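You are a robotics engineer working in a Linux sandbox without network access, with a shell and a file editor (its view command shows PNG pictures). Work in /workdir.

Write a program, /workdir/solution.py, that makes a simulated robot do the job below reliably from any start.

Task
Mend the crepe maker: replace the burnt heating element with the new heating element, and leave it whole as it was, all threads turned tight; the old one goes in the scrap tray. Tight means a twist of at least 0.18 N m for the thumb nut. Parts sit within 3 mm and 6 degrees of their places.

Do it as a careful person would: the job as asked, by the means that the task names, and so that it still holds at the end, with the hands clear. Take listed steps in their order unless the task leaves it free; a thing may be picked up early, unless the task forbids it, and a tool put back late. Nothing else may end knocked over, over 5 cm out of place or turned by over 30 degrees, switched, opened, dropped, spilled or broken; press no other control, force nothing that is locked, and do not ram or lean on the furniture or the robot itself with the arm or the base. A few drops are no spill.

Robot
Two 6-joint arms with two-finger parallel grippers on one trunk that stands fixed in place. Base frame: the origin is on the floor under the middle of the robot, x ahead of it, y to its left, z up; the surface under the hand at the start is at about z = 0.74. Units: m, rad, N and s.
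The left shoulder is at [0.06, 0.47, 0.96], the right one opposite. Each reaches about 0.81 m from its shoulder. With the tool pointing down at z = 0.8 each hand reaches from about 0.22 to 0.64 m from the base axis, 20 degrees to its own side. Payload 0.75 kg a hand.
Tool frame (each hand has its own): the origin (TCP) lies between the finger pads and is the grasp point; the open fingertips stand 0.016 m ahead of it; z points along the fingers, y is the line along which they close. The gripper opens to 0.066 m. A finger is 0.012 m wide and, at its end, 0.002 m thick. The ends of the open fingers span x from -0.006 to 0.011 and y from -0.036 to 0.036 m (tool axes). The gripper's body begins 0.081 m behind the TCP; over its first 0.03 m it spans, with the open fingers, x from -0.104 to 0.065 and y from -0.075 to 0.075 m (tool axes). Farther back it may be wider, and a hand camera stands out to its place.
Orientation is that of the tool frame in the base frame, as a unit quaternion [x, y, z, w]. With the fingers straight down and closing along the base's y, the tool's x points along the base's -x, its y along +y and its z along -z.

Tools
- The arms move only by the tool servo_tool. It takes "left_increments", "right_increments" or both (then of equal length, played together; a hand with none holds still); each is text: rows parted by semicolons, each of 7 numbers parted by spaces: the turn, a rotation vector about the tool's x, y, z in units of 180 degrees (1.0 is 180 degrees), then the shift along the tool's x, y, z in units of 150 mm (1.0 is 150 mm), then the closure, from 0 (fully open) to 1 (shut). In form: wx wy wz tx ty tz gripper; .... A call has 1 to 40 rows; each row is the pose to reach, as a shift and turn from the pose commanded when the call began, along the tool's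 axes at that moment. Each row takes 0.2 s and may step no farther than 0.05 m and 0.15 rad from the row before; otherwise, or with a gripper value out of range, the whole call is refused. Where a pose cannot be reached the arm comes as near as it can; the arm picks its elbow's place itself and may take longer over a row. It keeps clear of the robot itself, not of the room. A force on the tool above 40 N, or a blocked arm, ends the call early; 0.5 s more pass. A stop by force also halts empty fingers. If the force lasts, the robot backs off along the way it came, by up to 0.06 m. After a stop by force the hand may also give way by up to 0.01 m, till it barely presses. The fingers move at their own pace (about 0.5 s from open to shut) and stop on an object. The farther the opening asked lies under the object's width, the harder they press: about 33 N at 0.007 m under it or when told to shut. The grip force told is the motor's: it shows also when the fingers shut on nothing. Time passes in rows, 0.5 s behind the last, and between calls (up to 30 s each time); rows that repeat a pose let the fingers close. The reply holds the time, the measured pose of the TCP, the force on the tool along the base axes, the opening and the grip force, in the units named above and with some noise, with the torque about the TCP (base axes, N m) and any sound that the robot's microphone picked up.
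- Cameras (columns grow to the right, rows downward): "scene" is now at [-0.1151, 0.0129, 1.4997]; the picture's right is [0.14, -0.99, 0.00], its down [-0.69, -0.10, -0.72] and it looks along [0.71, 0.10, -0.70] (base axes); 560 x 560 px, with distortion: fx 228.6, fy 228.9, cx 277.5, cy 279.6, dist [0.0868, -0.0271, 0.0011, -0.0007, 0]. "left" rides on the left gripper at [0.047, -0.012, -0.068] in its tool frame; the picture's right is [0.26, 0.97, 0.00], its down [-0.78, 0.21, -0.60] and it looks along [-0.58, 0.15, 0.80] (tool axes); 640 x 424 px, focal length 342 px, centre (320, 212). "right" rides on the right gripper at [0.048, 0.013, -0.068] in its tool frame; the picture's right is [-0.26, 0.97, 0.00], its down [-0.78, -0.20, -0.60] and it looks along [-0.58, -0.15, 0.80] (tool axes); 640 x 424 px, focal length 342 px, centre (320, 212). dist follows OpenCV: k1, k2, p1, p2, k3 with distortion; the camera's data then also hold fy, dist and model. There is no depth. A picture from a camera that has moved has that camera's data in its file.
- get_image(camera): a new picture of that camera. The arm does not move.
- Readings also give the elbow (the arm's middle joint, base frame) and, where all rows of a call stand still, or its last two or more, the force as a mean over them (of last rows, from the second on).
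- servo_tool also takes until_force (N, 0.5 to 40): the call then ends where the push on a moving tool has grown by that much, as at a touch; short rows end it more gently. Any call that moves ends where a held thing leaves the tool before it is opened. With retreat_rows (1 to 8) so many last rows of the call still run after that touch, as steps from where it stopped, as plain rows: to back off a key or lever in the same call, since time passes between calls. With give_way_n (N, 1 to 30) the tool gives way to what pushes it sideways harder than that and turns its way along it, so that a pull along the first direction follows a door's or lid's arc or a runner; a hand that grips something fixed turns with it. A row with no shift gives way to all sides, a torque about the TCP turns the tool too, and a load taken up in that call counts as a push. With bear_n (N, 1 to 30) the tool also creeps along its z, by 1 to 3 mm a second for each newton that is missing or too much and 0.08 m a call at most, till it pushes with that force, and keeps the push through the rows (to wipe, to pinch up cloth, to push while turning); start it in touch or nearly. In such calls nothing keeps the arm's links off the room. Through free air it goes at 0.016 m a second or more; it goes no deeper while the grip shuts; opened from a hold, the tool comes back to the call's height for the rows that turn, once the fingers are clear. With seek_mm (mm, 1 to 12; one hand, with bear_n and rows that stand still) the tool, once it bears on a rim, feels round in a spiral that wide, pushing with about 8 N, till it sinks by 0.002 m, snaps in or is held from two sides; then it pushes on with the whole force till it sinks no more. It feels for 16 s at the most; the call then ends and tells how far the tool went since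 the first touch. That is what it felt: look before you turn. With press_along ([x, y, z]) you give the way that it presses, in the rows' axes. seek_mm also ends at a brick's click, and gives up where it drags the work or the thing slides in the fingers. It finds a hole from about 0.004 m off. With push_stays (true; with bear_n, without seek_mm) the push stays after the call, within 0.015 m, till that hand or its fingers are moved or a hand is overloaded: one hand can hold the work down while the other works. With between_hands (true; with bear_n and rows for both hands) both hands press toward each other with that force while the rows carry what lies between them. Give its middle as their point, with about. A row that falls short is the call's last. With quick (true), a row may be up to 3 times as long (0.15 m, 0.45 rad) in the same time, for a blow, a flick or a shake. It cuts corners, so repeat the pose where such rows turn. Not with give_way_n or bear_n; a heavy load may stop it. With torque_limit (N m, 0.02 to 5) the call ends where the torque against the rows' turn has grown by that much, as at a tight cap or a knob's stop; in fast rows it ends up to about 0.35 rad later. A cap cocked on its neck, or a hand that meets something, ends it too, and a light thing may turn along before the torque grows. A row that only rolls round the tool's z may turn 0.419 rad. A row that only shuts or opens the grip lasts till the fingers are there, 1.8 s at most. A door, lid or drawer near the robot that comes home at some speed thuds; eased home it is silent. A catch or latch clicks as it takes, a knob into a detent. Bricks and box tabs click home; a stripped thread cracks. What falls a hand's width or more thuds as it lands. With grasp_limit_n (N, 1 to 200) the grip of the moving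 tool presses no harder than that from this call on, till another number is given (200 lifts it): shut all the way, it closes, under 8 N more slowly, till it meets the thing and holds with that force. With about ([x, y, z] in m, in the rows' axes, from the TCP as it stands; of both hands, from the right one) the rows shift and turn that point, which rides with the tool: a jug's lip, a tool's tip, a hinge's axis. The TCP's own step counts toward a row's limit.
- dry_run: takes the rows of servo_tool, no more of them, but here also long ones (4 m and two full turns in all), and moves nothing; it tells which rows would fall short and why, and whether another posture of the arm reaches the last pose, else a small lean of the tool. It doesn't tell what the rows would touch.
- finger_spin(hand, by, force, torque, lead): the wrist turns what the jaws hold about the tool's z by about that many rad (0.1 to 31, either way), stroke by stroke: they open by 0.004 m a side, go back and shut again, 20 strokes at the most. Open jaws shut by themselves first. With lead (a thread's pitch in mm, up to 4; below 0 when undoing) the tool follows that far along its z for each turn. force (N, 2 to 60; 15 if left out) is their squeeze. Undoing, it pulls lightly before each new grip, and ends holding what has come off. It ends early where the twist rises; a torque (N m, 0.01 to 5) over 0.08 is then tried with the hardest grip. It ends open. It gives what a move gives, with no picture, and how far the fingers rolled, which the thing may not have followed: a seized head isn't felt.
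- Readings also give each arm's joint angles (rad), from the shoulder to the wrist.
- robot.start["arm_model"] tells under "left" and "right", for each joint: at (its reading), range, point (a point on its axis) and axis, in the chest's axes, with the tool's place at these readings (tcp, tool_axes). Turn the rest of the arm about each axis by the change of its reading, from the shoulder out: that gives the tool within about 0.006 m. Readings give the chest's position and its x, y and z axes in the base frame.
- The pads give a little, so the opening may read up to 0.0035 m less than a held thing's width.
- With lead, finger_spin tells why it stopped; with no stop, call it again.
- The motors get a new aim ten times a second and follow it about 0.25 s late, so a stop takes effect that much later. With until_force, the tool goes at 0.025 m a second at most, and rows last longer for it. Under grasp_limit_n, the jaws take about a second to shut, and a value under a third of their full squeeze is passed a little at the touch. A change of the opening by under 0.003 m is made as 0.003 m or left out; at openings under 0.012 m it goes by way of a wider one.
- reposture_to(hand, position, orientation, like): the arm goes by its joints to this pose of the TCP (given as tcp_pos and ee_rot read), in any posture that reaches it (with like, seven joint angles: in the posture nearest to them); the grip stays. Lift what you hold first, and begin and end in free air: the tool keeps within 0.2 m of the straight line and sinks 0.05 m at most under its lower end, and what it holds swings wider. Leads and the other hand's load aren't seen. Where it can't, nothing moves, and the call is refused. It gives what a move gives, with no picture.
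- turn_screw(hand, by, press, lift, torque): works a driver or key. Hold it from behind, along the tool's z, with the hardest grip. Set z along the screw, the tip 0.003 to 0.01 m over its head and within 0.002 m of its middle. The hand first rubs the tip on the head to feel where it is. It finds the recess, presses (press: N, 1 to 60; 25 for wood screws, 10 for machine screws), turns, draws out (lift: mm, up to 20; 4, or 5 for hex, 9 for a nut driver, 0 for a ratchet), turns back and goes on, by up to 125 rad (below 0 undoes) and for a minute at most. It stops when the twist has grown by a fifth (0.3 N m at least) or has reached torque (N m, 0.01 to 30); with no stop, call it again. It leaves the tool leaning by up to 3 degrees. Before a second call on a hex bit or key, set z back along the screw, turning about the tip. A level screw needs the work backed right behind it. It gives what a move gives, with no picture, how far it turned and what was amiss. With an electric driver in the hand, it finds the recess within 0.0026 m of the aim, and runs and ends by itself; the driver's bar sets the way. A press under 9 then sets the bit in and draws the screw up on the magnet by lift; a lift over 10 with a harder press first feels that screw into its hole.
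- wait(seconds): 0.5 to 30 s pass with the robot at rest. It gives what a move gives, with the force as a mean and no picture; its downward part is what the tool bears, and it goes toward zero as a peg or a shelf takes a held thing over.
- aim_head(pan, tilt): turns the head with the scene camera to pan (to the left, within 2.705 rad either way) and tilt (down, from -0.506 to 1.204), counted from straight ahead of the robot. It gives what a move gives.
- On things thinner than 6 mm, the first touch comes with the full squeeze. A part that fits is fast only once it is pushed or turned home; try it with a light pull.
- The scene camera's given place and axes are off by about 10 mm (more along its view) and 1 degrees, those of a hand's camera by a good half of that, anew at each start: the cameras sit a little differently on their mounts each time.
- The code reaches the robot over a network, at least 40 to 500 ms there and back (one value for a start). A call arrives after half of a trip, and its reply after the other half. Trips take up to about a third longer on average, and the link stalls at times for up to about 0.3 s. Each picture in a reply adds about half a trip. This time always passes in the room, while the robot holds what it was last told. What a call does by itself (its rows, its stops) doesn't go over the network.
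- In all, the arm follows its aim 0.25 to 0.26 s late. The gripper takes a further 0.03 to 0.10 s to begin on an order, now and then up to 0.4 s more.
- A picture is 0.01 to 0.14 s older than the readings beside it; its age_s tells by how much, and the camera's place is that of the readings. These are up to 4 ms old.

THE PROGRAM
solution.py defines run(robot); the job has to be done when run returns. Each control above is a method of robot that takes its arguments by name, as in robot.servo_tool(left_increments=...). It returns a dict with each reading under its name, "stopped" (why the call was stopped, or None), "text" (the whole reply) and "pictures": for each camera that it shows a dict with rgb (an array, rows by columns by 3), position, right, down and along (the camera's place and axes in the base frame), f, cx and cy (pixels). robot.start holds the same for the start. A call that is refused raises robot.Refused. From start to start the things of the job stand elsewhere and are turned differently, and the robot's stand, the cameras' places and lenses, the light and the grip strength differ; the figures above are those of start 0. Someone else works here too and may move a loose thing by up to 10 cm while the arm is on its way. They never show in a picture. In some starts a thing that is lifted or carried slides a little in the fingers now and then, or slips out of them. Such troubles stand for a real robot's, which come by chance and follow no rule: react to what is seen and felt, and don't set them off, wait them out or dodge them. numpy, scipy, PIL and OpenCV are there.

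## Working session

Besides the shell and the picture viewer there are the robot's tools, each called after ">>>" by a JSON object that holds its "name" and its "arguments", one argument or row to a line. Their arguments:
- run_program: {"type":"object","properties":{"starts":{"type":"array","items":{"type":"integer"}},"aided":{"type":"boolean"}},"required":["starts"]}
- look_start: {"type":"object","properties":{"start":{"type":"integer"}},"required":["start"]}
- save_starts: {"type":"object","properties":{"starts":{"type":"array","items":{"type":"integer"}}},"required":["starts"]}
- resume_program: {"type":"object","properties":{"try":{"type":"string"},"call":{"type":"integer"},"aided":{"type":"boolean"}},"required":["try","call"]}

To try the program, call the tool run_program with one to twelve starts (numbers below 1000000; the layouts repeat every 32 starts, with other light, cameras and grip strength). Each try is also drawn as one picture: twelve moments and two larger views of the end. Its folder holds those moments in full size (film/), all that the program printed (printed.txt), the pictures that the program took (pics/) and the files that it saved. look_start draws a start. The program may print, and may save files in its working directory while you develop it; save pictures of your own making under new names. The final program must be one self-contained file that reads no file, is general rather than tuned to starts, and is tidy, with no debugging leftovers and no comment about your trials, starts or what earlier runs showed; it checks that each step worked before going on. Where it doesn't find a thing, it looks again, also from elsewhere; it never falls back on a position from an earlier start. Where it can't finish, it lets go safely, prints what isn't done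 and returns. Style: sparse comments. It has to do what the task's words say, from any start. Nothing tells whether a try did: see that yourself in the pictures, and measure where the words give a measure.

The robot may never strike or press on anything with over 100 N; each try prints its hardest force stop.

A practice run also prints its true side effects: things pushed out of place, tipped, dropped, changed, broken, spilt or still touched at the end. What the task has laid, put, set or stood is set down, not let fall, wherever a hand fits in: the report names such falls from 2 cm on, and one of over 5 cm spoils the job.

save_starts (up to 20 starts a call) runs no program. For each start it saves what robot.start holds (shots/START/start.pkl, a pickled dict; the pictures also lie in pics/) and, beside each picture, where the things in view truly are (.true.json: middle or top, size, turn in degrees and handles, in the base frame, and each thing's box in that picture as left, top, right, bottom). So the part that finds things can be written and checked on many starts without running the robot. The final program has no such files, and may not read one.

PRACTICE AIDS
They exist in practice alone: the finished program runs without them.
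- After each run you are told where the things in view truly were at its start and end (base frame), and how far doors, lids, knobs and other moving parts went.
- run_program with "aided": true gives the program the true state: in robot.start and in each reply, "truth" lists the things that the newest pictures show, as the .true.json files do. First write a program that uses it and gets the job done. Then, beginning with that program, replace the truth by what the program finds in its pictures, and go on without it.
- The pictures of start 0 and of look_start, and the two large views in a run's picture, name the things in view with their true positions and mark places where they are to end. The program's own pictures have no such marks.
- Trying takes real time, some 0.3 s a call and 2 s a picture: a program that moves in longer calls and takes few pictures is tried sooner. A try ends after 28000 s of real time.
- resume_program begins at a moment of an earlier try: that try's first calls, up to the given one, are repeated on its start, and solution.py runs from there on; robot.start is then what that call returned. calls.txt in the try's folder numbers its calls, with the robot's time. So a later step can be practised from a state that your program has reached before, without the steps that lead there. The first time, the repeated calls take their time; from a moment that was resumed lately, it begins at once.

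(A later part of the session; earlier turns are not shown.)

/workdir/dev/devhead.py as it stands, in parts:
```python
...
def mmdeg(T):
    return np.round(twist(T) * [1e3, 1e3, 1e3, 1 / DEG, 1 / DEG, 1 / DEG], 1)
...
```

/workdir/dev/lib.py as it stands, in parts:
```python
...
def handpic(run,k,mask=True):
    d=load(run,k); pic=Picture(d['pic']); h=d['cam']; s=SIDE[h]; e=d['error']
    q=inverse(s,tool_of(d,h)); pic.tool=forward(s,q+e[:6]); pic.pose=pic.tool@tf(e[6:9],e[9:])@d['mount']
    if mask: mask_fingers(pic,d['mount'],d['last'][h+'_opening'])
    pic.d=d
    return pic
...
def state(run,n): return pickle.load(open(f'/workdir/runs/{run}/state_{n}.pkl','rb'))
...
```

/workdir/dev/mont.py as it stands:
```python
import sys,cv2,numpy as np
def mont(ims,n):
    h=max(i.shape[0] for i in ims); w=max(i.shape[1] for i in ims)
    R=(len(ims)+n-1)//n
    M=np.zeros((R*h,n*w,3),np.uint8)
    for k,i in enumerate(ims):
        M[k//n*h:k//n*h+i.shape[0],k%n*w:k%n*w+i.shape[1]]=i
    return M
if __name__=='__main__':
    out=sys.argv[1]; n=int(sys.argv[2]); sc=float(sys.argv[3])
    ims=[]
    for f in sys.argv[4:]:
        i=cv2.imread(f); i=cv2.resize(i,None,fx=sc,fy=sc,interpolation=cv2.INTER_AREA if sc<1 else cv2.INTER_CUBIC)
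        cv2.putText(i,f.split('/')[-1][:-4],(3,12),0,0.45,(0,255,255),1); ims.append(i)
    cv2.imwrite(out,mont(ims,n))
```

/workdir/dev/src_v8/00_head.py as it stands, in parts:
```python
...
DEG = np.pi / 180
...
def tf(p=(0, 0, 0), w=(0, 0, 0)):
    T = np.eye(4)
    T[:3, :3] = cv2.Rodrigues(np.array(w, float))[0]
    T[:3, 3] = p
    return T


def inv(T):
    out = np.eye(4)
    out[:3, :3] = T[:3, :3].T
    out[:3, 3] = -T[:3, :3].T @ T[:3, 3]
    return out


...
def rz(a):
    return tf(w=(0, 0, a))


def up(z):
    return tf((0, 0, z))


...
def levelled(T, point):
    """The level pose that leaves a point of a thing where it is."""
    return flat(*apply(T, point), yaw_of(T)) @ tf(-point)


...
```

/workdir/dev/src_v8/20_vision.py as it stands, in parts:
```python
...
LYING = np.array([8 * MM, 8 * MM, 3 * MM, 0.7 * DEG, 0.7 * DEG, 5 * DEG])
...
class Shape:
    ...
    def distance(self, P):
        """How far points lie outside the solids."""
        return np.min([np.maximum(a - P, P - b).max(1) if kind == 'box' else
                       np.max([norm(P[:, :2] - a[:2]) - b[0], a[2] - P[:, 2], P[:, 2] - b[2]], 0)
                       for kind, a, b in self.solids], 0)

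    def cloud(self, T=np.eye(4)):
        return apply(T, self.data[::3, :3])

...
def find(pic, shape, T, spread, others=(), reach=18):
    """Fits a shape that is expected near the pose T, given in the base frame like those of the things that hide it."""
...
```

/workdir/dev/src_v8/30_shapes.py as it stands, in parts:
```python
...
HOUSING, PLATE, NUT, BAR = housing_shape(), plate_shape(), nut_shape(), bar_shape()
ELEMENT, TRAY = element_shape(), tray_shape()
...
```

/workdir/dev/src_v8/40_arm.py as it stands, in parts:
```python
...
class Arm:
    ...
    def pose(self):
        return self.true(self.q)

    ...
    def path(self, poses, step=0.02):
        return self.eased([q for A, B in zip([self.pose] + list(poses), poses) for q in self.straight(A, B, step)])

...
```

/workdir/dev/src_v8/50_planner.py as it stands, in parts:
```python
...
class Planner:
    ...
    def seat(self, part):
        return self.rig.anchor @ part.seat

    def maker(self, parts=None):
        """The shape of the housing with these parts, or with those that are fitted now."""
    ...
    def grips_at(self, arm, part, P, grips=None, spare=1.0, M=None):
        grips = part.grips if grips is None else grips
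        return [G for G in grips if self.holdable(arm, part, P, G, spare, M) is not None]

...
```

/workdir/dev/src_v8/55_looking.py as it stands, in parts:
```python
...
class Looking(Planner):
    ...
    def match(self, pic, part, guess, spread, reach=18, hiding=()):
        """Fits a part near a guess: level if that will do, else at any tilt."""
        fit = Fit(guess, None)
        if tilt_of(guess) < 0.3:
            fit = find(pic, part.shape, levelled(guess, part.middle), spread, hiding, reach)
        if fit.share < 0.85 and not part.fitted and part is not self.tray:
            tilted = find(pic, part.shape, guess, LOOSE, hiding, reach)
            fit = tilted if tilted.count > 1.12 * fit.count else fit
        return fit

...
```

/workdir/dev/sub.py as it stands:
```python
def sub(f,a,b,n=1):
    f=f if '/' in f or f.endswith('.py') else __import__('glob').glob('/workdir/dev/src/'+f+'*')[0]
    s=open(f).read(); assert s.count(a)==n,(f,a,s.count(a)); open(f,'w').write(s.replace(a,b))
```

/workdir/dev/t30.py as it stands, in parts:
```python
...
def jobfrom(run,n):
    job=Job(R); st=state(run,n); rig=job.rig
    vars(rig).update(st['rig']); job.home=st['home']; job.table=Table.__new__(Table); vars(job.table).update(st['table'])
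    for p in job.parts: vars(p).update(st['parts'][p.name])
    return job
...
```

```bash
cd /workdir/dev; for r in 020_start199 020_start202 020_start213 020_start223; do echo == $r; grep -aE '^(\*\* tow|slide)' ../runs/$r/log.txt | cut -c1-150; done; cat lib.py | head -60
```

```text
== 020_start199
slide [561.5 253.4 740.   -0.   -0.  -53.1] [475. 235. 740.  -0.  -0. -97.]
** tow left 1 151 [16.  9.  3.] [3.0, 1.7, 0.4] 0.0362
slide [443.7 227.2 740.    0.    0.  -90. ] [475. 235. 740.  -0.  -0. -97.]
slide [439.1 239.9 739.6  -0.1   0.  -88.5] [561.5 253.4 740.   -0.   -0.  -53.1]
** tow left 1 151 [-16. -24.   5.] [10.9, -5.3, -0.5] 0.0365
slide [557.7 269.3 739.6   0.   -0.  -44.3] [561.5 253.4 740.   -0.   -0.  -53.1]
** tow left 1 151 [ 1. -3.  4.] [-5.1, 0.8, -4.4] 0.036
slide [556.  254.  739.6   0.1   0.  -50.7] [561.5 253.4 740.   -0.   -0.  -53.1]
== 020_start202
slide [486.1  56.1 740.   -0.   -0.  -94. ] [385. 235. 740.  -0.  -0. -97.]
** tow right 1 151 [-63. 127.   1.] [7.4, 26.2, -1.2] 0.0374
slide [ 462.2   92.7  740.    -0.     0.  -102.1] [385. 235. 740.  -0.  -0. -97.]
** tow left -1 180 [7. 3. 2.] [-6.7, -17.4, -4.0] 0.0358
slide [404.8 222.3 740.    0.   -0.  -85.2] [385. 235. 740.  -0.  -0. -97.]
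slide [404.4 219.2 740.5  -0.1   0.2 -85. ] [486.1  56.1 740.   -0.   -0.  -94. ]
** tow left -1 180 [-7. -9.  2.] [-11.1, 22.8, -5.0] 0.0358
slide [ 465.1   69.   740.2    0.1    0.  -105.9] [486.1  56.1 740.   -0.   -0.  -94. ]
** tow right 1 174 [-35.  45.   3.] [-14.7, -21.0, -6.6] 0.039
slide [522.   10.7 740.1  -0.   -0.  -93.2] [486.1  56.1 740.   -0.   -0.  -94. ]
** tow right 1 174 [ 6. -2.  4.] [-3.1, 12.9, 0.8] 0.037
slide [ 503.    44.7  740.3   -0.    -0.1 -102. ] [486.1  56.1 740.   -0.   -0.  -94. ]
** tow left -1 180 [ 4. -8.  7.] [-1.5, 7.4, -1.9] 0.0349
slide [482.1  61.  740.3   0.    0.1 -93.8] [486.1  56.1 740.   -0.   -0.  -94. ]
== 020_start213
slide [542.3 166.7 740.   -0.1  -0.  -66.2] [475. 235. 740.  -0.  -0. -97.]
** tow left 1 146 [20. 13.  3.] [1.0, -11.9, -0.8] 0.0369
slide [453.6 220.4 740.1   0.    0.1 -96.3] [475. 235. 740.  -0.  -0. -97.]
slide [449.8 225.2 739.3   0.    0.  -95.2] [542.3 166.7 740.   -0.1  -0.  -66.2]
** tow left -1 180 [-4. -3.  1.] [3.5, 14.5, -5.0] 0.036
slide [ 466.7  159.3  739.4   -0.1   -0.1 -102.6] [542.3 166.7 740.   -0.1  -0.  -66.2]
** tow left 1 146 [-10. -13.   3.] [-19.7, 6.2, -0.4] 0.036
slide [534.6 185.5 739.9  -0.    0.  -80.7] [542.3 166.7 740.   -0.1  -0.  -66.2]
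** tow left -1 180 [4. 0. 3.] [-2.9, 16.9, -6.3] 0.036
slide [523.2 163.4 739.8  -0.    0.  -73.6] [542.3 166.7 740.   -0.1  -0.  -66.2]
** tow left 1 146 [-36. -45.   3.] [16.7, -3.0, -6.9] 0.036
slide [552.8 202.7 740.1  -0.1  -0.  -59.3] [542.3 166.7 740.   -0.1  -0.  -66.2]
** tow left 1 146 [-19. -34.   5.] [7.2, -4.8, 0.9] 0.036
slide [550.9 196.3 739.9  -0.    0.  -61.6] [542.3 166.7 740.   -0.1  -0.  -66.2]
** tow left -1 180 [13. 24. -1.] [-15.6, 4.9, -13.5] 0.0375
slide [549.1 158.4 740.    0.   -0.  -55.1] [542.3 166.7 740.   -0.1  -0.  -66.2]
== 020_start223
slide [ 566.9  294.2  740.1   -0.     0.  -118.6] [475. 235. 740.  -0.  -0. -97.]
** tow left -1 180 [ 4. -9.  3.] [-1.2, 16.9, -2.3] 0.0364
slide [480.3 247.1 740.   -0.   -0.  -92.5] [475. 235. 740.  -0.  -0. -97.]
slide [466.2 233.1 740.2  -0.1  -0.2 -94.2] [ 566.9  294.2  740.1   -0.     0.  -118.6]
** tow left -1 180 [ 6. 18.  9.] [-36.1, -5.4, -5.4] 0.0335
slide [ 544.8  267.4  739.9    0.    -0.  -121.5] [ 566.9  294.2  740.1   -0.     0.  -118.6]
** tow left 1 180 [-17. -29.   1.] [-0.5, 1.8, -12.6] 0.036
slide [ 582.4  318.   739.5    0.1   -0.1 -118.2] [ 566.9  294.2  740.1   -0.     0.  -118.6]
import glob, pickle, json, sys, os, time
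sys.path.insert(0,'/workdir/dev')
from mont import mont
for _f in sorted(glob.glob('/workdir/dev/src/*.py')): exec(compile(open(_f).read(),_f,'exec'))
np.set_printoptions(precision=4, suppress=True, linewidth=200)
def load(run,k):
    d=pickle.load(open(f'/workdir/runs/{run}/v{k:03d}.pkl','rb'))
    if d['pic']['rgb'].ndim<3: d['pic']['rgb']=cv2.imdecode(d['pic']['rgb'],1)
    return d
log=say=lambda *a:None
def mmdeg(T): return np.round(twist(T) * [1e3, 1e3, 1e3, 1 / DEG, 1 / DEG, 1 / DEG], 1)
def draw(pic,items,sc=1.5,label='',crop=None):
    im=(255*(pic.rgb[...,::-1]/255.)**0.7).astype(np.uint8)
    im=cv2.resize(im,None,fx=sc,fy=sc,interpolation=cv2.INTER_CUBIC)
    for it in items:
        shape,T,col=it[:3]
        uv=outline(pic,shape,T,it[3] if len(it)>3 else ())[2]
        for u in uv: cv2.circle(im,tuple(np.round(((u+.5)*sc-.5)*16).astype(int)),10,col,-1,cv2.LINE_AA,4)
    if crop is not None: im=im[int(crop[1]*sc):int(crop[3]*sc),int(crop[0]*sc):int(crop[2]*sc)].copy()
    cv2.putText(im,label,(3,14),0,0.5,(0,255,255),1)
    return im
def tool_of(d,h): return tf(d['last'][h+'_tcp_pos'],Rotation.from_quat(d['last'][h+'_ee_rot']).as_rotvec())
def handpic(run,k,mask=True):
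    d=load(run,k); pic=Picture(d['pic']); h=d['cam']; s=SIDE[h]; e=d['error']
    q=inverse(s,tool_of(d,h)); pic.tool=forward(s,q+e[:6]); pic.pose=pic.tool@tf(e[6:9],e[9:])@d['mount']
    if mask: mask_fingers(pic,d['mount'],d['last'][h+'_opening'])
    pic.d=d
    return pic
def npics(run): return len(glob.glob(f'/workdir/runs/{run}/v*.pkl'))
def state(run,n): return pickle.load(open(f'/workdir/runs/{run}/state_{n}.pkl','rb'))
def moves(run):
    out=[]
    with open(f'/workdir/runs/{run}/moves.pkl','rb') as f:
        try:
            while True: out.append(pickle.load(f))
        except EOFError: return out
def plot(series,title='',size=(460,300)):
    im=np.full((size[1],size[0],3),255,np.uint8); al=np.vstack([np.c_[x,y] for x,y in series]); lo,hi=np.nanmin(al,0),np.nanmax(al,0)+1e-9
    P=lambda x,y:(int(10+(x-lo[0])/(hi[0]-lo[0])*(size[0]-20)),int(size[1]-10-(y-lo[1])/(hi[1]-lo[1])*(size[1]-30)))
    cv2.line(im,P(lo[0],0),P(hi[0],0),(200,200,200));cv2.line(im,P(0,lo[1]),P(0,hi[1]),(200,200,200))
    for (x,y),c in zip(series,((200,0,0),(0,0,220),(0,150,0),(0,150,200))):
        for a,b in zip(x,y):
            if np.isfinite(a+b): cv2.circle(im,P(a,b),2,c,-1)
    cv2.putText(im,'%s x %.3g..%.3g y %.3g..%.3g'%(title,lo[0],hi[0],lo[1],hi[1]),(3,14),0,.45,(0,0,0)); return im
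```

```bash
cd /workdir/dev; sed -n 150,323p src/20_vision.py; cat src/65_nuts.py
```

```text
        """Leaves out the edges of a thing that is known to be at the pose T."""
        for u, v in outline(self, shape, inv(self.pose) @ T, spacing=2.0)[2]:
            cv2.circle(self.free, (round(u), round(v)), 2, 0, -1)
        self.maps = {}

    def sample(self, uv, image=None):
        uv = uv.astype(np.float32)
        return cv2.remap(self.soft if image is None else image, uv[..., 0], uv[..., 1], cv2.INTER_LINEAR,
                         borderMode=cv2.BORDER_REPLICATE)

    def edge_maps(self, blur):
        """Nearness to an edge, for each of twelve directions."""
        if blur not in self.maps:
            soft = cv2.GaussianBlur(self.soft, (0, 0), 0.6)
            gx, gy = cv2.Sobel(soft, -1, 1, 0, scale=0.125), cv2.Sobel(soft, -1, 0, 1, scale=0.125)
            xx, yy, xy = (cv2.GaussianBlur(g.sum(2), (0, 0), 1) for g in (gx * gx, gy * gy, gx * gy))
            angle = 0.5 * np.arctan2(2 * xy, xx - yy)
            size = np.sqrt(np.hypot(xx - yy, 2 * xy))
            size = size ** 2 / (size ** 2 + 0.035 ** 2) * self.free
            grow = cv2.getStructuringElement(cv2.MORPH_ELLIPSE, (blur | 1, blur | 1))
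            maps = []
            for k in range(12):
                m = (size * np.cos(angle - k * np.pi / 12) ** 24).astype(np.float32)
                m = cv2.GaussianBlur(cv2.dilate(m, grow), (0, 0), max(0.5, blur / 2.5))
                maps.append(np.pad((m - 0.6 * cv2.blur(m, (41, 41))) * self.free, 1))
            self.maps[blur] = np.array(maps)
        return self.maps[blur]

    def support(self, uv, normal, blur):
        k = np.round(np.arctan2(normal[..., 1], normal[..., 0]) * 12 / np.pi).astype(int) % 12
        u = np.clip(uv[..., 0] + 1.5, 0, self.w + 1).astype(int)
        v = np.clip(uv[..., 1] + 1.5, 0, self.h + 1).astype(int)
        return self.edge_maps(blur)[k, v, u]

    def edges_near(self, uv, normal, reach):
        """Offsets along the normals, and strengths, of the edges that cross them."""
        pitch = 0.5 if reach < 5 else 1.0
        s = np.arange(-reach - 1.5, reach + 1.6, pitch)
        line = uv[:, None] + s[None, :, None] * normal[:, None]
        along = normal[:, None, ::-1] * (1, -1)
        profile = sum(self.sample(line + t * along) for t in (-1.5, 0, 1.5)) / 3
        g = norm(profile[:, 2:] - profile[:, :-2]) / (2 * pitch)
        a, b, c = g[:, :-2], g[:, 1:-1], g[:, 2:]
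        peak = (b > a) & (b >= c) & (b > 0.012) & self.usable(line[:, 2:-2], 1)
        offset = s[2:-2] + pitch * np.clip(0.5 * (a - c) / np.minimum(a - 2 * b + c, -1e-9), -0.5, 0.5)
        return offset, np.where(peak, b ** 2 / (b ** 2 + 0.03 ** 2) * np.sqrt(b / (g.max(1)[:, None] + 1e-9)), 0)


def outline(pic, shape, T, others=(), spacing=3.0, margin=None):
    """The visible samples of a shape at pose T in the camera: rows, points, pixels, normals, weights."""
    eye = inv(T)[:3, 3]
    P, ok = shape.points(eye)
    C = apply(T, P)
    uv = pic.project(C)
    run = pic.project(C + shape.data[:, 9:10] * (shape.data[:, 3:6] @ T[:3, :3].T)) - uv
    length = np.minimum(norm(run), spacing)
    ok &= (C[:, 2] > 0.02) & (np.diff(np.floor(np.cumsum(length) / spacing + 1e-6), prepend=0) > 0)
    ok &= pic.usable(uv) if margin is None else (np.abs(uv - pic.K[:2, 2]) < pic.K[:2, 2] + margin).all(1)
    rows = np.flatnonzero(ok)
    rows = rows[~shape.hides(P[rows], eye, shape.data[rows, 8])]
    for other, place in others:
        back = inv(place)
        rows = rows[~other.hides(apply(back, C[rows]), back[:3, 3])]
    return rows, P[rows], uv[rows], unit(run[rows])[:, ::-1] * (1, -1), shape.data[rows, 10]


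class Fit:
    """A pose in a camera, how sure it is, and how much of the outline the picture bears out."""

    def __init__(self, T, info, share=0.0, count=0.0):
        self.T, self.info, self.share, self.count = T, info, share, count
        self.merit = count * (2 - 1 / max(share, 0.01))


def refine(pic, shape, T, spread, others=(), reaches=(12, 8, 5, 3, 2), prior=None):
    """Pulls the outline onto the picture's edges. spread: doubt of the prior along and about the shape's axes."""
    prior = T if prior is None else prior
    stiff = np.diag(1 / np.square(spread)) if np.ndim(spread) == 1 else spread
    fit = Fit(T, np.zeros((6, 6)))
    for reach in reaches:
        rows, P, uv, normal, weight = outline(pic, shape, T, others)
        if len(rows) < 6:
            return Fit(T, np.zeros((6, 6)))
        offset, strength = pic.edges_near(uv, normal, reach)
        for scale in (reach / 1.5, reach / 2.2, reach / 3, reach / 3):
            C = apply(T, P)
            miss = offset - ((pic.project(C) - uv) * normal).sum(1)[:, None]
            vote = strength / (1 + (miss / scale) ** 2) ** 2
            best = vote.argmax(1)[:, None]
            miss, vote = np.take_along_axis(miss, best, 1)[:, 0], np.take_along_axis(vote, best, 1)[:, 0]
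            slope = np.c_[normal, -(normal * C[:, :2]).sum(1) / C[:, 2]] * (pic.K[0, 0] / C[:, 2:]) @ T[:3, :3]
            J = np.c_[slope, np.cross(P, slope)]
            w = vote * weight / (1.0 + scale ** 2)
            info = J.T @ (J * w[:, None])
            step = np.linalg.solve(info + stiff, J.T @ (w * miss) - stiff @ twist(inv(prior) @ T))
            T = T @ tf(step[:3], step[3:])
        good = ((strength > 0.2) & (np.abs(miss[:, None] + offset - np.take_along_axis(offset, best, 1)) < 1.3)).any(1)
        fit = Fit(T, info, float(good @ weight / weight.sum()), float(good @ weight))
    return fit


def swing(pic, shape, T, others=(), reach=48, rolls=(0,), zooms=(1,), keep=3):
    """Poses that fit best when the camera is swung by up to reach pixels."""
    blur = 5 if reach > 20 else 3
    steps = np.arange(-reach, reach + 1, blur - 1.0)
    shifts = np.stack(np.meshgrid(steps, steps), -1).reshape(-1, 2)
    rows, P, _, normal, weight = outline(pic, shape, T, others, spacing=6.0, margin=60)
    if len(rows) < 6:
        return [T]
    C = apply(T, P)
    middle = unit(unit(C).mean(0))
    turns = Rotation.from_rotvec(np.c_[-shifts[:, 1], shifts[:, 0], 0 * shifts[:, 0]] / pic.K[0, 0]).as_matrix()
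    found = []
    for roll in rolls:
        for zoom in zooms:
            move = tf(middle * (zoom - 1) * norm(C).mean(), middle * roll)
            score = pic.support(pic.project(apply(move, C) @ turns.transpose(0, 2, 1)), normal, blur) @ weight
            grid = score.reshape(len(steps), -1).astype(np.float32)
            for k in np.flatnonzero(grid == cv2.dilate(grid, np.ones((3, 3)))):
                found.append((score[k], k, move))
    found.sort(key=lambda f: -f[0])
    return [tf(w=Rotation.from_matrix(turns[k]).as_rotvec()) @ move @ T for _, k, move in found[:keep]]


def find(pic, shape, T, spread, others=(), reach=18):
    """Fits a shape that is expected near the pose T, given in the base frame like those of the things that hide it."""
    back = inv(pic.pose)
    T, others = back @ T, [(other, back @ P) for other, P in others]
    steps = np.arange(-(reach // 40), reach // 40 + 1)
    starts = [T] + swing(pic, shape, T, others, reach, 0.06 * steps, 1 + 0.045 * steps, keep=len(steps) + 1)
    return max((refine(pic, shape, S, spread, others, prior=T) for S in starts), key=lambda f: f.count)


def scan(pic, shape, poses, size, blur, keep=6, face_on=0.0):
    """Those of the poses, each shifted level by up to size, that fit the picture best; four to a place at most.
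    face_on is the least cosine between a pose's z axis and the line of sight."""
    back = inv(pic.pose)
    pitch = (blur - 1) * max((back @ poses[0])[2, 3], 0.1) / pic.K[0, 0]
    axes = [np.arange(-half, half + pitch, pitch) for half in np.broadcast_to(size, 2)]
    grid = np.stack(np.meshgrid(*axes, [0.0], indexing='ij'), -1).reshape(-1, 3)
    found, best = [], []
    for pose in poses:
        rows, P, _, normal, weight = outline(pic, shape, back @ pose, spacing=4.0, margin=np.inf)
        if len(rows) < 6:
            continue
        few = slice(None, None, len(rows) // 90 + 1)
        C = (apply(back @ pose, P[few])[None] + (grid @ back[:3, :3].T)[:, None]).astype(np.float32)
        score = pic.support(pic.project(C), normal[few], blur) @ weight[few] / weight[few].sum()
        score *= np.abs(unit(C.mean(1)) @ (back @ pose)[:3, 2]) >= face_on
        field = score.reshape(len(axes[0]), -1).astype(np.float32)
        peaks = np.flatnonzero(field == cv2.dilate(field, np.ones((5, 5))))
        found += [(score[k], tf(grid[k]) @ pose) for k in peaks[np.argsort(-score[peaks])[:4]]]
    for _, T in sorted(found, key=lambda f: -f[0]):
        if len(best) < keep and sum(norm(pic.pixel(T[:3, 3]) - pic.pixel(B[:3, 3])) < 4 * blur for B in best) < 4:
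            best.append(T)
    return best


def spin(pic, shape, core, T):
    """Fits the round core of a shape near T, and turns the shape about it to where it fits best."""
    T = find(pic, core, T, LOOSE).T

    def score(turned):
        uv, normal, weight = outline(pic, shape, turned, margin=np.inf)[2:]
        return (pic.support(uv, normal, 7) - 0.25 * pic.usable(uv)) @ weight / (weight.sum() + 1e-9)

    return pic.pose @ max((T @ rz(a) for a in np.arange(0, 360, 4) * DEG), key=score)


def in_view(pic, shape, T, others):
    """The share of a shape's outline that shows in the usable part of the picture."""
    back = inv(pic.pose)
    shown = outline(pic, shape, back @ T, [(other, back @ P) for other, P in others])[4]
    return shown.sum() / (outline(pic, shape, back @ T, margin=np.inf)[4].sum() + 1e-9)


# ---------------------------------------------------------------- the thumb nuts

ROLL_END = 2.85
PERCH, STUD_TIP = 6 * MM, 14 * MM
ASTRIDE = 0.04


def rolled(A, angle, shift=0.0):
    n = int(abs(angle) / 0.415) + 1
    return [up(shift * k / n) @ A @ rz(angle * k / n) for k in range(1, n + 1)]


class Nuts(Fitting):
    def over(self, nut, roll, lift=0.0):
        """The left hand upright round a nut, its last joint at roll."""
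        T = tips(apply(nut.pose, nut.spot) + lift * Z)
        return T @ tf(PAD) @ rz(self.left.solve(T)[5] - roll) @ tf(-PAD)

    def straddle(self, nut, roll):
        arm = self.left
        self.alone(arm)
        nut.pose = self.seat(nut)
        arm.grip = closure(ASTRIDE)
        arm.swing(self.over(nut, roll, 0.026), CLEAR)
        pic = self.see(arm)
        if not self.spot(arm, pic, nut, TRACKED * (2, 2, 2, 1, 1, 1), 40, self.seat(nut)):
            self.lose(nut, 'on its stud')
        arm.line(self.over(nut, roll), step=0.012)

    def centre(self, nut, roll):
        """Brings the open fingers round a nut, and tells how far it stands over its seat."""
        arm = self.left
        if abs(arm.q[5] - roll) > 0.5 or arm.opening < ASTRIDE - 0.005:
            arm.fingers(ASTRIDE)
            self.straddle(nut, roll)
        if not self.spot(arm, arm.look(), nut, TRACKED * (1.5, 1.5, 1.5, 1, 1, 1)):
            self.lose(nut, 'on its stud')
        for _ in range(3):
            if np.all(np.abs(apply(inv(arm.pose) @ nut.pose, nut.spot) - PAD) < [0.002, 0.003, 0.002]):
                break
            arm.line(self.over(nut, roll))
        log('risen %.1f' % ((nut.pose - self.seat(nut))[2, 3] * 1e3))
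        return (nut.pose - self.seat(nut))[2, 3]

    def on_axis(self, nut):
        """The command that puts the hand's axis on the nut's."""
        return tf((nut.pose - self.left.pose)[:3, 3] * (1, 1, 0)) @ self.left.read_pose()

    def stroke(self, nut, angle, back=True):
        """Shuts the fingers and turns; then opens them and turns back."""
        A = self.on_axis(nut)
        steps = [0.0, A] + rolled(A, angle, 0.001 if angle < 0 else -0.002)
        nut.pose = up(-angle / (2 * np.pi) * 0.9 * MM) @ nut.pose
        return self.rig.play({self.left: steps + ([ASTRIDE] + rolled(steps[-1], -angle) if back else [])})

    def turn_back(self, angle):
        self.rig.play({self.left: [ASTRIDE] + rolled(self.left.aim, angle)})

    def unscrew(self, nut):
        arm = self.left
        self.straddle(nut, -ROLL_END)
        for count in range(16):
            risen = self.centre(nut, -ROLL_END)
            nearly = count >= 6 or (risen > 5.5 * MM and count > 0)
            if not self.stroke(nut, -2 * ROLL_END, back=not nearly) or not nearly:
                continue
            if arm.holds(nut.width):
                arm.line(up(0.007) @ arm.pose, free=False)
                say('lift', count, arm.read('force'))
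                if arm.read('force')[2] > -9:
                    self.attach(arm, nut, tf(apply(arm.pose, PAD) - nut.spot))
                    return self.lift(arm)
                self.rig.ease(arm)
            self.turn_back(2 * ROLL_END)
        raise Trouble('the %s does not come off' % nut.name)

    def perch(self, nut):
        """Sets a nut on its stud, the camera looking across the maker."""
        arm, inward = self.left, -np.sign(nut.seat[0, 3])
        self.offer(nut, self.seat(nut) @ rz(np.pi / 2 - 0.8 * inward if inward else 0.8), STUD_TIP)
        self.slip_on({arm: ORIGIN}, STUD_TIP)
        self.sink({arm: ORIGIN}, PERCH - MM)
        nut.pose, nut.fitted, nut.astray, arm.load = tf(arm.load_pose[:3, 3]), True, False, None
        self.rig.ease(arm)
        self.turn_back(arm.q[5] - ROLL_END)

    def wind(self, nut):
        """A slow stroke; where it meets resistance, twists on as hard as the grip allows and tells the torque."""
        arm, A = self.left, self.on_axis(nut)
        self.rig.play({arm: [0.0, A]})
        turns = [up(-0.001) @ A @ rz(2 * ROLL_END * k / 30) for k in range(1, 31)]
        if self.rig.play({arm: turns}, torque_limit=0.12):
            self.turn_back(-2 * ROLL_END)
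            return 0.0
        torque = 0.0
        while torque < 0.45 and arm.holds(nut.width) and len(turns) > 26 and arm.q[5] > -ROLL_END:
            self.rig.play({arm: [arm.aim @ rz(0.05)]})
            torque, turns = max(torque, arm.read('wrist_torque')[2]), turns[1:]
        self.turn_back(arm.q[5] - ROLL_END)
        return torque

    def tighten(self, nut):
        torque = 0.0
        for count in range(16):
            risen = self.centre(nut, ROLL_END)
            if risen < -4 * MM:
                nut.pose, nut.fitted = nut.pose @ FLIP[NUT], False
                raise Trouble('the %s is upside down' % nut.name)
            friction = min(abs(self.left.read('wrist_torque')[2]), 0.14) if count else 0.14
            if torque > friction + 0.22 and risen < 2.2 * MM:
                say('tight', nut.name, count, torque, friction, '%.1f' % (risen * 1e3))
                return self.left.line(up(0.035) @ self.left.pose)
            if risen > 1.5 * MM and count < 7:
                self.stroke(nut, 2 * ROLL_END)
            else:
                torque = self.wind(nut)
        raise Trouble('the %s does not get tight' % nut.name)
```

```bash
cd /workdir/dev; grep -anE 'spot clamp bar' ../runs/020_*/log.txt ../runs/019_*/log.txt | awk '{print $4}' | sort | uniq -c; grep -an -B3 -A12 'spot clamp bar 0.8[0-7]' ../runs/020_start202/log.txt | cut -c1-170 | head -70; cat devhead.py | head -80
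```

```text
      1 0.82
      1 0.83
      2 0.85
      1 0.86
      2 0.90
      1 0.93
      3 0.94
      2 0.95
      2 0.96
      3 0.97
      9 0.98
     11 0.99
     45 1.00
506-#287 602.5 servo_ left=20 L[550.1 425.4 801.7] F[1.8, 0.3, 2.8] T[-0.03, 0.05, 0.02] op 34.3/0  stops so far: 1 rt2336
507-#288 pic 96 left
508-maker 1.00 49 12 [0. 0. 0. 0. 0. 0.] [-0.  -1.7 -2.2 -1.2 -0.1  0.1]
509:spot clamp bar 0.83 252 [20.5 18.9 -2.6  9.3 -0.2 -1.3]
510-#289 604.8 servo_ left=4 L[558.3 400.5 790.3] F[9.2, -0.7, -3.3] T[-0.03, 0.08, -0.07] op 34.3/0  stops so far: 1 rt2343
511-#290 pic 97 left
512-maker 0.74 32 12 [0. 0. 0. 0. 0. 0.] [-0.   9.8 -1.7 -0.3  0.   0.3]
513:spot clamp bar 0.82 220 [13.5 13.5  0.  -9.1  0.1 -0.2]
514-#291 607.0 servo_ left=4 L[581.6 391.6 800. ] F[-10.3, 1.2, 1.7] T[0.05, -0.05, 0.01] op 34.3/0  stops so far: 1 rt2349
515-#292 pic 98 left
516-maker 1.00 17 12 [0. 0. 0. 0. 0. 0.] [ 0.   8.4 -3.5 -0.5  0.2  0.6]
517:spot clamp bar 0.85 244 [16.1 -0.4  0.5  0.6 -0.   0. ]
518-#293 608.8 servo_ left=2 L[579.6 374.7 800.2] F[-6.3, 1.9, 1.6] T[-0.04, 0.06, -0.08] op 34.3/0  stops so far: 1 rt2354
519-#294 610.4 servo_ left=5 L[580.4 374.9 760.8] F[-0.4, 1.0, 3.2] T[-0.05, 0.08, 0.05] op 34.3/0  stops so far: 1 rt2357
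520-#295 611.4 servo_ left=1 L[579.1 375.  759.5] F[-7.5, 1.4, 1.9] T[-0.14, -0.12, 0.09] op 19.1/33  stops so far: 1 rt2360
521-#296 612.6 servo_ left=3 L[577.2 375.1 782.5] F[-0.4, 0.5, -5.0] T[0.03, -0.06, 0.05] op 19.1/33  stops so far: 1 rt2365
522-#297 pic 99 left
523-load 0.84 195 18 [ 2.4 -0.1 -0.5  1.7  0.2  0.3] tilt 0.7
524-maker 0.00 0 12 [0. 0. 0. 0. 0. 0.] [-0. -0.  0.  0.  0.  0.]
525-#298 617.2 servo_ left=17 L[403.4 223.8 879.6] F[1.1, 0.1, 2.3] T[0.05, 0.07, 0.02] op 19.1/33  stops so far: 1 rt2378
526-#299 pic 100 left
527-load 0.84 191 18 [ 4.8 -0.3  0.8 -0.2  1.   0.4] tilt 1.8
528-maker 0.72 239 12 [-0.2 -0.4 -0.   0.   0.   0. ] [ 0.1  0.6 -0.9  1.  -0.1  0.3]
529-#300 619.0 servo_ left=3 L[406.5 229.2 865.4] F[1.2, -2.2, 2.0] T[0.12, 0.01, 0.05] op 19.1/34  stops so far: 1 rt2384
--
671-#362 683.5 servo_ left=1 L[550.9 430.1 761.1] F[-8.7, 1.3, 1.6] T[0.02, -0.09, -0.06] op 34.0/0  stops so far: 1 rt2724
672-#363 684.9 servo_ left=4 L[549.9 425.1 794. ] F[0.5, 0.3, -3.3] T[0.02, -0.06, 0.0] op 34.0/0  stops so far: 1 rt2727
673-#364 pic 128 left
674:spot clamp bar 0.86 229 [ 2.1 -0.4  0.6 -0.5  0.   0.5]
675-#365 688.6 servo_ left=13 L[550.7 423.  806.1] F[1.8, -0.5, 1.8] T[0.03, 0.08, 0.06] op 34.0/0  stops so far: 1 rt2742
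676-#366 pic 129 left
677-maker 1.00 55 12 [0. 0. 0. 0. 0. 0.] [-0.  -1.1 -1.6 -0.9  0.   0.6]
678-spot clamp bar 1.00 300 [28.1  0.3 -0.2  0.8  0.3  0.1]
679-#367 690.5 servo_ left=2 L[547.7 393.6 796.2] F[-7.7, 1.8, 1.4] T[0.08, 0.05, -0.08] op 34.0/0  stops so far: 1 rt2748
680-#368 pic 130 left
681-maker 1.00 70 12 [0. 0. 0. 0. 0. 0.] [-0.  -0.9 -1.5 -0.9  0.1  0.6]
682-spot clamp bar 1.00 253 [ 0.6  0.5 -0.7  1.6 -0.  -0. ]
683-#369 692.9 servo_ left=5 L[555.8 400.1 764.7] F[0.5, -0.2, 8.0] T[-0.1, 0.43, 0.02] op 33.4/0  stops so far: 1 rt2758
684-#370 693.7 servo_ left=1 L[555.5 400.4 764.6] F[0.3, 3.7, 11.6] T[-0.46, 0.55, -0.08] op 33.1/0  stops so far: 1 rt2761
685-#371 694.6 servo_ left=1 L[555.6 400.5 764.6] F[7.9, 4.0, 14.5] T[-0.51, 0.8, -0.11] op 33.3/0  stops so far: 1 rt2765
686-#372 695.6 servo_ left=1 L[551.3 398.2 760. ] F[0.5, 3.0, 10.9] T[0.15, -0.17, 0.09] op 19.3/33  stops so far: 1 rt2770


# ---------------------------------------------------------------- development only
import pickle, os, time
np.set_printoptions(precision=4, suppress=True, linewidth=200)
LOGF = open('log.txt', 'a'); LOG = []; NPIC = [0]
def log(*a):
    print(*a, file=LOGF, flush=True)
def say(*a):
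    log('**', *a)
    if str(a[0]).startswith(('!!', 'Trace')): print(*a)
def extra(r):
    return ' | '.join(l for l in r['text'].split('\n') if not l.startswith(('left_', 'right_', 'chest', 'head', 'clock')) and 'joints allow' not in l)
def mmdeg(T):
    return np.round(twist(T) * [1e3, 1e3, 1e3, 1 / DEG, 1 / DEG, 1 / DEG], 1)
NCALL = [0]; T0 = time.time()
START = int(os.getcwd().split('start')[-1]) if 'start' in os.getcwd() else -1
def _call(self, tool, **kw):
    r = getattr(self.robot, tool)(**kw); NCALL[0] += 1
    self.now = {**self.now, **r}
    hs = [h for h in SIDE if h + '_increments' in kw or kw.get('hand') == h] or (list(SIDE) if tool == 'wait' else [])
    opts = {k: (v if 'incr' not in k else v.count(';') + 1) for k, v in kw.items()}
    s = '#%d %.1f %s %s' % (NCALL[0], r.get('clock', 0), tool[:6], ' '.join('%s=%s' % (k.replace('_increments', ''), v) for k, v in opts.items()))
    for h in hs:
        a = getattr(self, h)
        s += ' %s%s F%s T%s op %.1f/%.0f' % (h[0].upper(), np.round(a.pose[:3, 3] * 1e3, 1), r[h + '_force'], r[h + '_wrist_torque'], r[h + '_opening'] * 1e3, r[h + '_grip_force'])
    log(s, r.get('stopped') or '', extra(r), 'rt%d' % (time.time() - T0))
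    return r
Rig.call = _call
def _picture(self, camera):
    r = self.robot.get_image(camera=camera); NCALL[0] += 1
    NPIC[0] += 1; self.now = {**self.now, **r}
    if NPIC[0] == 1: log(list(r))
    arm = getattr(self, camera, None)
    pickle.dump(dict(pic={**r['pictures'][camera], 'rgb': cv2.imencode('.jpg', r['pictures'][camera]['rgb'], [1, 95])[1]}, anchor=self.anchor, cam=camera, last={k: v for k, v in self.now.items() if k != 'pictures'}, truth=r.get('truth'), call=NCALL[0],
                     mount=arm and arm.mount, error=arm and arm.error), open('v%03d.pkl' % NPIC[0], 'wb'))
    self.truth = r.get('truth')
    log('#%d pic %d %s' % (NCALL[0], NPIC[0], camera))
    return Picture(r['pictures'][camera])
Rig.picture = _picture
def dump_state(job, name):
    rig = job.rig; plain = lambda o: {k: (v.name if k == 'load' and v else v) for k, v in vars(o).items() if k not in ('rig', 'shape', 'foot', 'grips', 'upright', 'middle', 'turns', 'seat', 'spot', 'width', 'weight')}
    st = dict(arms={h: plain(getattr(rig, h)) for h in SIDE}, parts={p.name: plain(p) for p in job.parts}, home=job.home, table=job.table and vars(job.table), call=NCALL[0], rig={k: getattr(rig, k) for k in ('state', 'doubt', 'anchor')})
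    pickle.dump(st, open('state_%s.pkl' % name, 'wb')); log('STATE', name, 'call', NCALL[0], 'rt', int(time.time() - T0))
def load_state(job, path):
    st = pickle.load(open(path, 'rb')); rig = job.rig
    for h in SIDE:
        arm = getattr(rig, h); vars(arm).update(st['arms'][h])
        arm.load = next((p for p in job.parts if p.name == arm.load), None)
    vars(rig).update(st['rig']); job.home = st['home']; job.table = Table.__new__(Table); vars(job.table).update(st['table'])
    for p in job.parts: vars(p).update(st['parts'][p.name])
    NCALL[0] = st['call']
def things(rig, *names):
    return [t['centre'] + [t['yaw'], t['tilt']] for t in getattr(rig, 'truth', None) or [] if any(n in t['name'] for n in names) and 'centre' in t]
def truth(rig, name, t=None):
    return [flat(*x['centre'][:2], x['foot_top_z'][0], x['yaw'] * DEG) for x in (t or rig.truth) if x['name'] == name]

_play = Rig.play
def play(self, aims, free=False, **o):
    q0 = {a: (a.q, a.joints_of(a.aim)) for a in aims}
    r = _play(self, aims, free, **o)
    with open('moves.pkl', 'ab') as f:
        for a, p in aims.items():
            pickle.dump(dict(call=NCALL[0], arm=a.name, free=free, q0=q0[a][0], aim0=q0[a][1], cmd=[inverse(a.side, T) for T in p if np.ndim(T)], q=a.q, F=a.read('force'), T=a.read('wrist_torque'), ok=r, op=a.opening), f)
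    return r
Rig.play = play
```

```bash
cd /workdir/dev; cat sub.py; cat > /tmp/e.py <<'EOF'
from sub import sub
sub('55', """            fit = find(pic, part.shape, levelled(guess, part.middle), spread, hiding, reach)
""", """            fit = find(pic, part.shape, levelled(guess, part.middle), spread, hiding, reach)
            if part is self.bar and not part.fitted and 0.4 < fit.share < 0.93:
                slid = [levelled(pic.pose @ fit.T, part.middle) @ tf(x * X) for x in (-0.05, -0.025, 0.025, 0.05)]
                fit = max([fit] + [find(pic, BAR, P, spread, hiding, reach) for P in slid], key=lambda f: f.merit)
""")
EOF
python3 - < /tmp/e.py
cat > t33.py <<'EOF'
from t30 import *
job=jobfrom('020_start202',8); bar=job.bar
print(mmdeg(bar.pose),bar.fitted)
g=job.bar.pose
st=state('020_start202',10); g=st['parts']['clamp bar']['pose']; print(mmdeg(g))
for k in (96,97,98):
    pic=handpic('020_start202',k); t=time.time()
    fit=job.match(pic,bar,g,LYING,40); P=pic.pose@fit.T
    print(k,'%.2f %d'%(fit.share,fit.count),mmdeg(inv(g)@P),mmdeg(P),'%.2f s'%(time.time()-t)); g=levelled(P,bar.middle)
EOF
python3 t33.py
```

```text
def sub(f,a,b,n=1):
    f=f if '/' in f or f.endswith('.py') else __import__('glob').glob('/workdir/dev/src/'+f+'*')[0]
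    s=open(f).read(); assert s.count(a)==n,(f,a,s.count(a)); open(f,'w').write(s.replace(a,b))
[549.4 427.4 740.7  -0.   -0.  -90.4] False
[549.4 427.4 740.7  -0.   -0.  -90.4]
96 0.74 265 [46.6 16.   0.4 -0.   0.1 -1.3] [565.1 380.7 741.1   0.    0.1 -91.6] 0.75 s
97 0.97 330 [36.8 15.2 -0.3 -0.   0.1 -0.2] [579.2 343.4 740.8   0.    0.1 -91.8] 0.71 s
98 0.96 339 [-0.2 -0.3  0.1  0.7  0.2 -0. ] [579.  343.6 740.9   0.6  -0.4 -91.8] 0.37 s
```

```bash
cd /workdir/dev; cat > t34.py <<'EOF'
from t30 import *
from collections import Counter
idx=lambda new,L:[next(i for i,G in enumerate(new.grips) if G is H) for H in L]
cnt=Counter(); tot=0
for run in ['020_start210']+[os.path.basename(d) for d in sorted(glob.glob('/workdir/runs/020_*')) if '210' not in d]:
    job=jobfrom(run,2); new=job.new; tot+=1
    top=job.seat(job.plate)@up(.0425); out=[]
    for shift in (0,.015,.03):
        for a in np.arange(-75,76,15):
            Q=top@rz(a*DEG)@tf((shift,0,0))@rz(np.pi/2)
            gap=job.maker(job.nuts[:2]).distance(ELEMENT.cloud(inv(job.rig.anchor)@Q)).min()
            for s in (.5,.8):
                g=job.grips_at(job.right,new,Q,None,s)
                if g and job.grips_at(job.left,new,Q,new.upright,1.0):
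                    cnt[shift,a,s,round(gap*1e3)]+=1
                    if '210' in run: print(shift,a,s,idx(new,g),round(gap*1e3))
for k in sorted(cnt): print(k,cnt[k],'/',tot)
EOF
python3 t34.py
```

```text
0 -45 0.5 [18] 45
0 -45 0.8 [18] 45
0 -30 0.5 [17, 18] 38
0 -30 0.8 [17, 18] 38
0 -15 0.5 [17, 18] 27
0 -15 0.8 [17, 18] 27
0 0 0.5 [18] 29
0 0 0.8 [18] 29
0.015 -45 0.5 [17, 18] 35
0.015 -45 0.8 [17, 18] 35
0.015 -30 0.5 [17, 18] 32
0.015 -30 0.8 [17, 18] 32
0.015 -15 0.5 [17, 18] 13
0.015 -15 0.8 [17, 18] 13
0.015 0 0.5 [17, 18] 14
0.015 0 0.8 [18] 14
0.03 -75 0.5 [11] 39
0.03 -45 0.5 [17, 18] 25
0.03 -45 0.8 [17, 18] 25
0.03 -30 0.5 [17, 18] 20
0.03 -30 0.8 [17, 18] 20
0.03 -15 0.5 [17, 18] 2
0.03 -15 0.8 [17, 18] 2
0.03 15 0.5 [18] 2
0.03 30 0.5 [10] 20
(0, np.int64(-75), 0.5, 45) 2 / 12
(0, np.int64(-60), 0.5, 45) 1 / 12
(0, np.int64(-60), 0.8, 45) 1 / 12
(0, np.int64(-45), 0.5, 45) 5 / 12
(0, np.int64(-45), 0.8, 45) 5 / 12
(0, np.int64(-30), 0.5, 38) 8 / 12
(0, np.int64(-30), 0.8, 38) 6 / 12
(0, np.int64(-15), 0.5, 27) 8 / 12
(0, np.int64(-15), 0.8, 27) 7 / 12
(0, np.int64(0), 0.5, 29) 7 / 12
(0, np.int64(0), 0.8, 29) 7 / 12
(0, np.int64(15), 0.5, 27) 3 / 12
(0, np.int64(15), 0.8, 27) 2 / 12
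(0, np.int64(30), 0.5, 38) 3 / 12
(0.015, np.int64(-75), 0.5, 42) 2 / 12
(0.015, np.int64(-75), 0.8, 42) 1 / 12
(0.015, np.int64(-60), 0.5, 38) 3 / 12
(0.015, np.int64(-60), 0.8, 38) 2 / 12
(0.015, np.int64(-45), 0.5, 35) 6 / 12
(0.015, np.int64(-45), 0.8, 35) 5 / 12
(0.015, np.int64(-30), 0.5, 32) 10 / 12
(0.015, np.int64(-30), 0.8, 32) 9 / 12
(0.015, np.int64(-15), 0.5, 13) 11 / 12
(0.015, np.int64(-15), 0.8, 13) 10 / 12
(0.015, np.int64(0), 0.5, 14) 7 / 12
(0.015, np.int64(0), 0.8, 14) 7 / 12
(0.015, np.int64(15), 0.5, 13) 6 / 12
(0.015, np.int64(15), 0.8, 13) 4 / 12
(0.015, np.int64(30), 0.5, 32) 3 / 12
(0.015, np.int64(30), 0.8, 32) 3 / 12
(0.015, np.int64(45), 0.5, 35) 1 / 12
(0.015, np.int64(45), 0.8, 35) 1 / 12
(0.015, np.int64(60), 0.5, 38) 1 / 12
(0.03, np.int64(-75), 0.5, 39) 4 / 12
(0.03, np.int64(-75), 0.8, 39) 2 / 12
(0.03, np.int64(-60), 0.5, 33) 3 / 12
(0.03, np.int64(-60), 0.8, 33) 3 / 12
(0.03, np.int64(-45), 0.5, 25) 8 / 12
(0.03, np.int64(-45), 0.8, 25) 8 / 12
(0.03, np.int64(-30), 0.5, 20) 11 / 12
(0.03, np.int64(-30), 0.8, 20) 11 / 12
(0.03, np.int64(-15), 0.5, 2) 12 / 12
(0.03, np.int64(-15), 0.8, 2) 12 / 12
(0.03, np.int64(15), 0.5, 2) 7 / 12
(0.03, np.int64(15), 0.8, 2) 6 / 12
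(0.03, np.int64(30), 0.5, 20) 5 / 12
(0.03, np.int64(30), 0.8, 20) 3 / 12
(0.03, np.int64(45), 0.5, 26) 1 / 12
(0.03, np.int64(45), 0.8, 26) 1 / 12
(0.03, np.int64(60), 0.5, 33) 1 / 12
```

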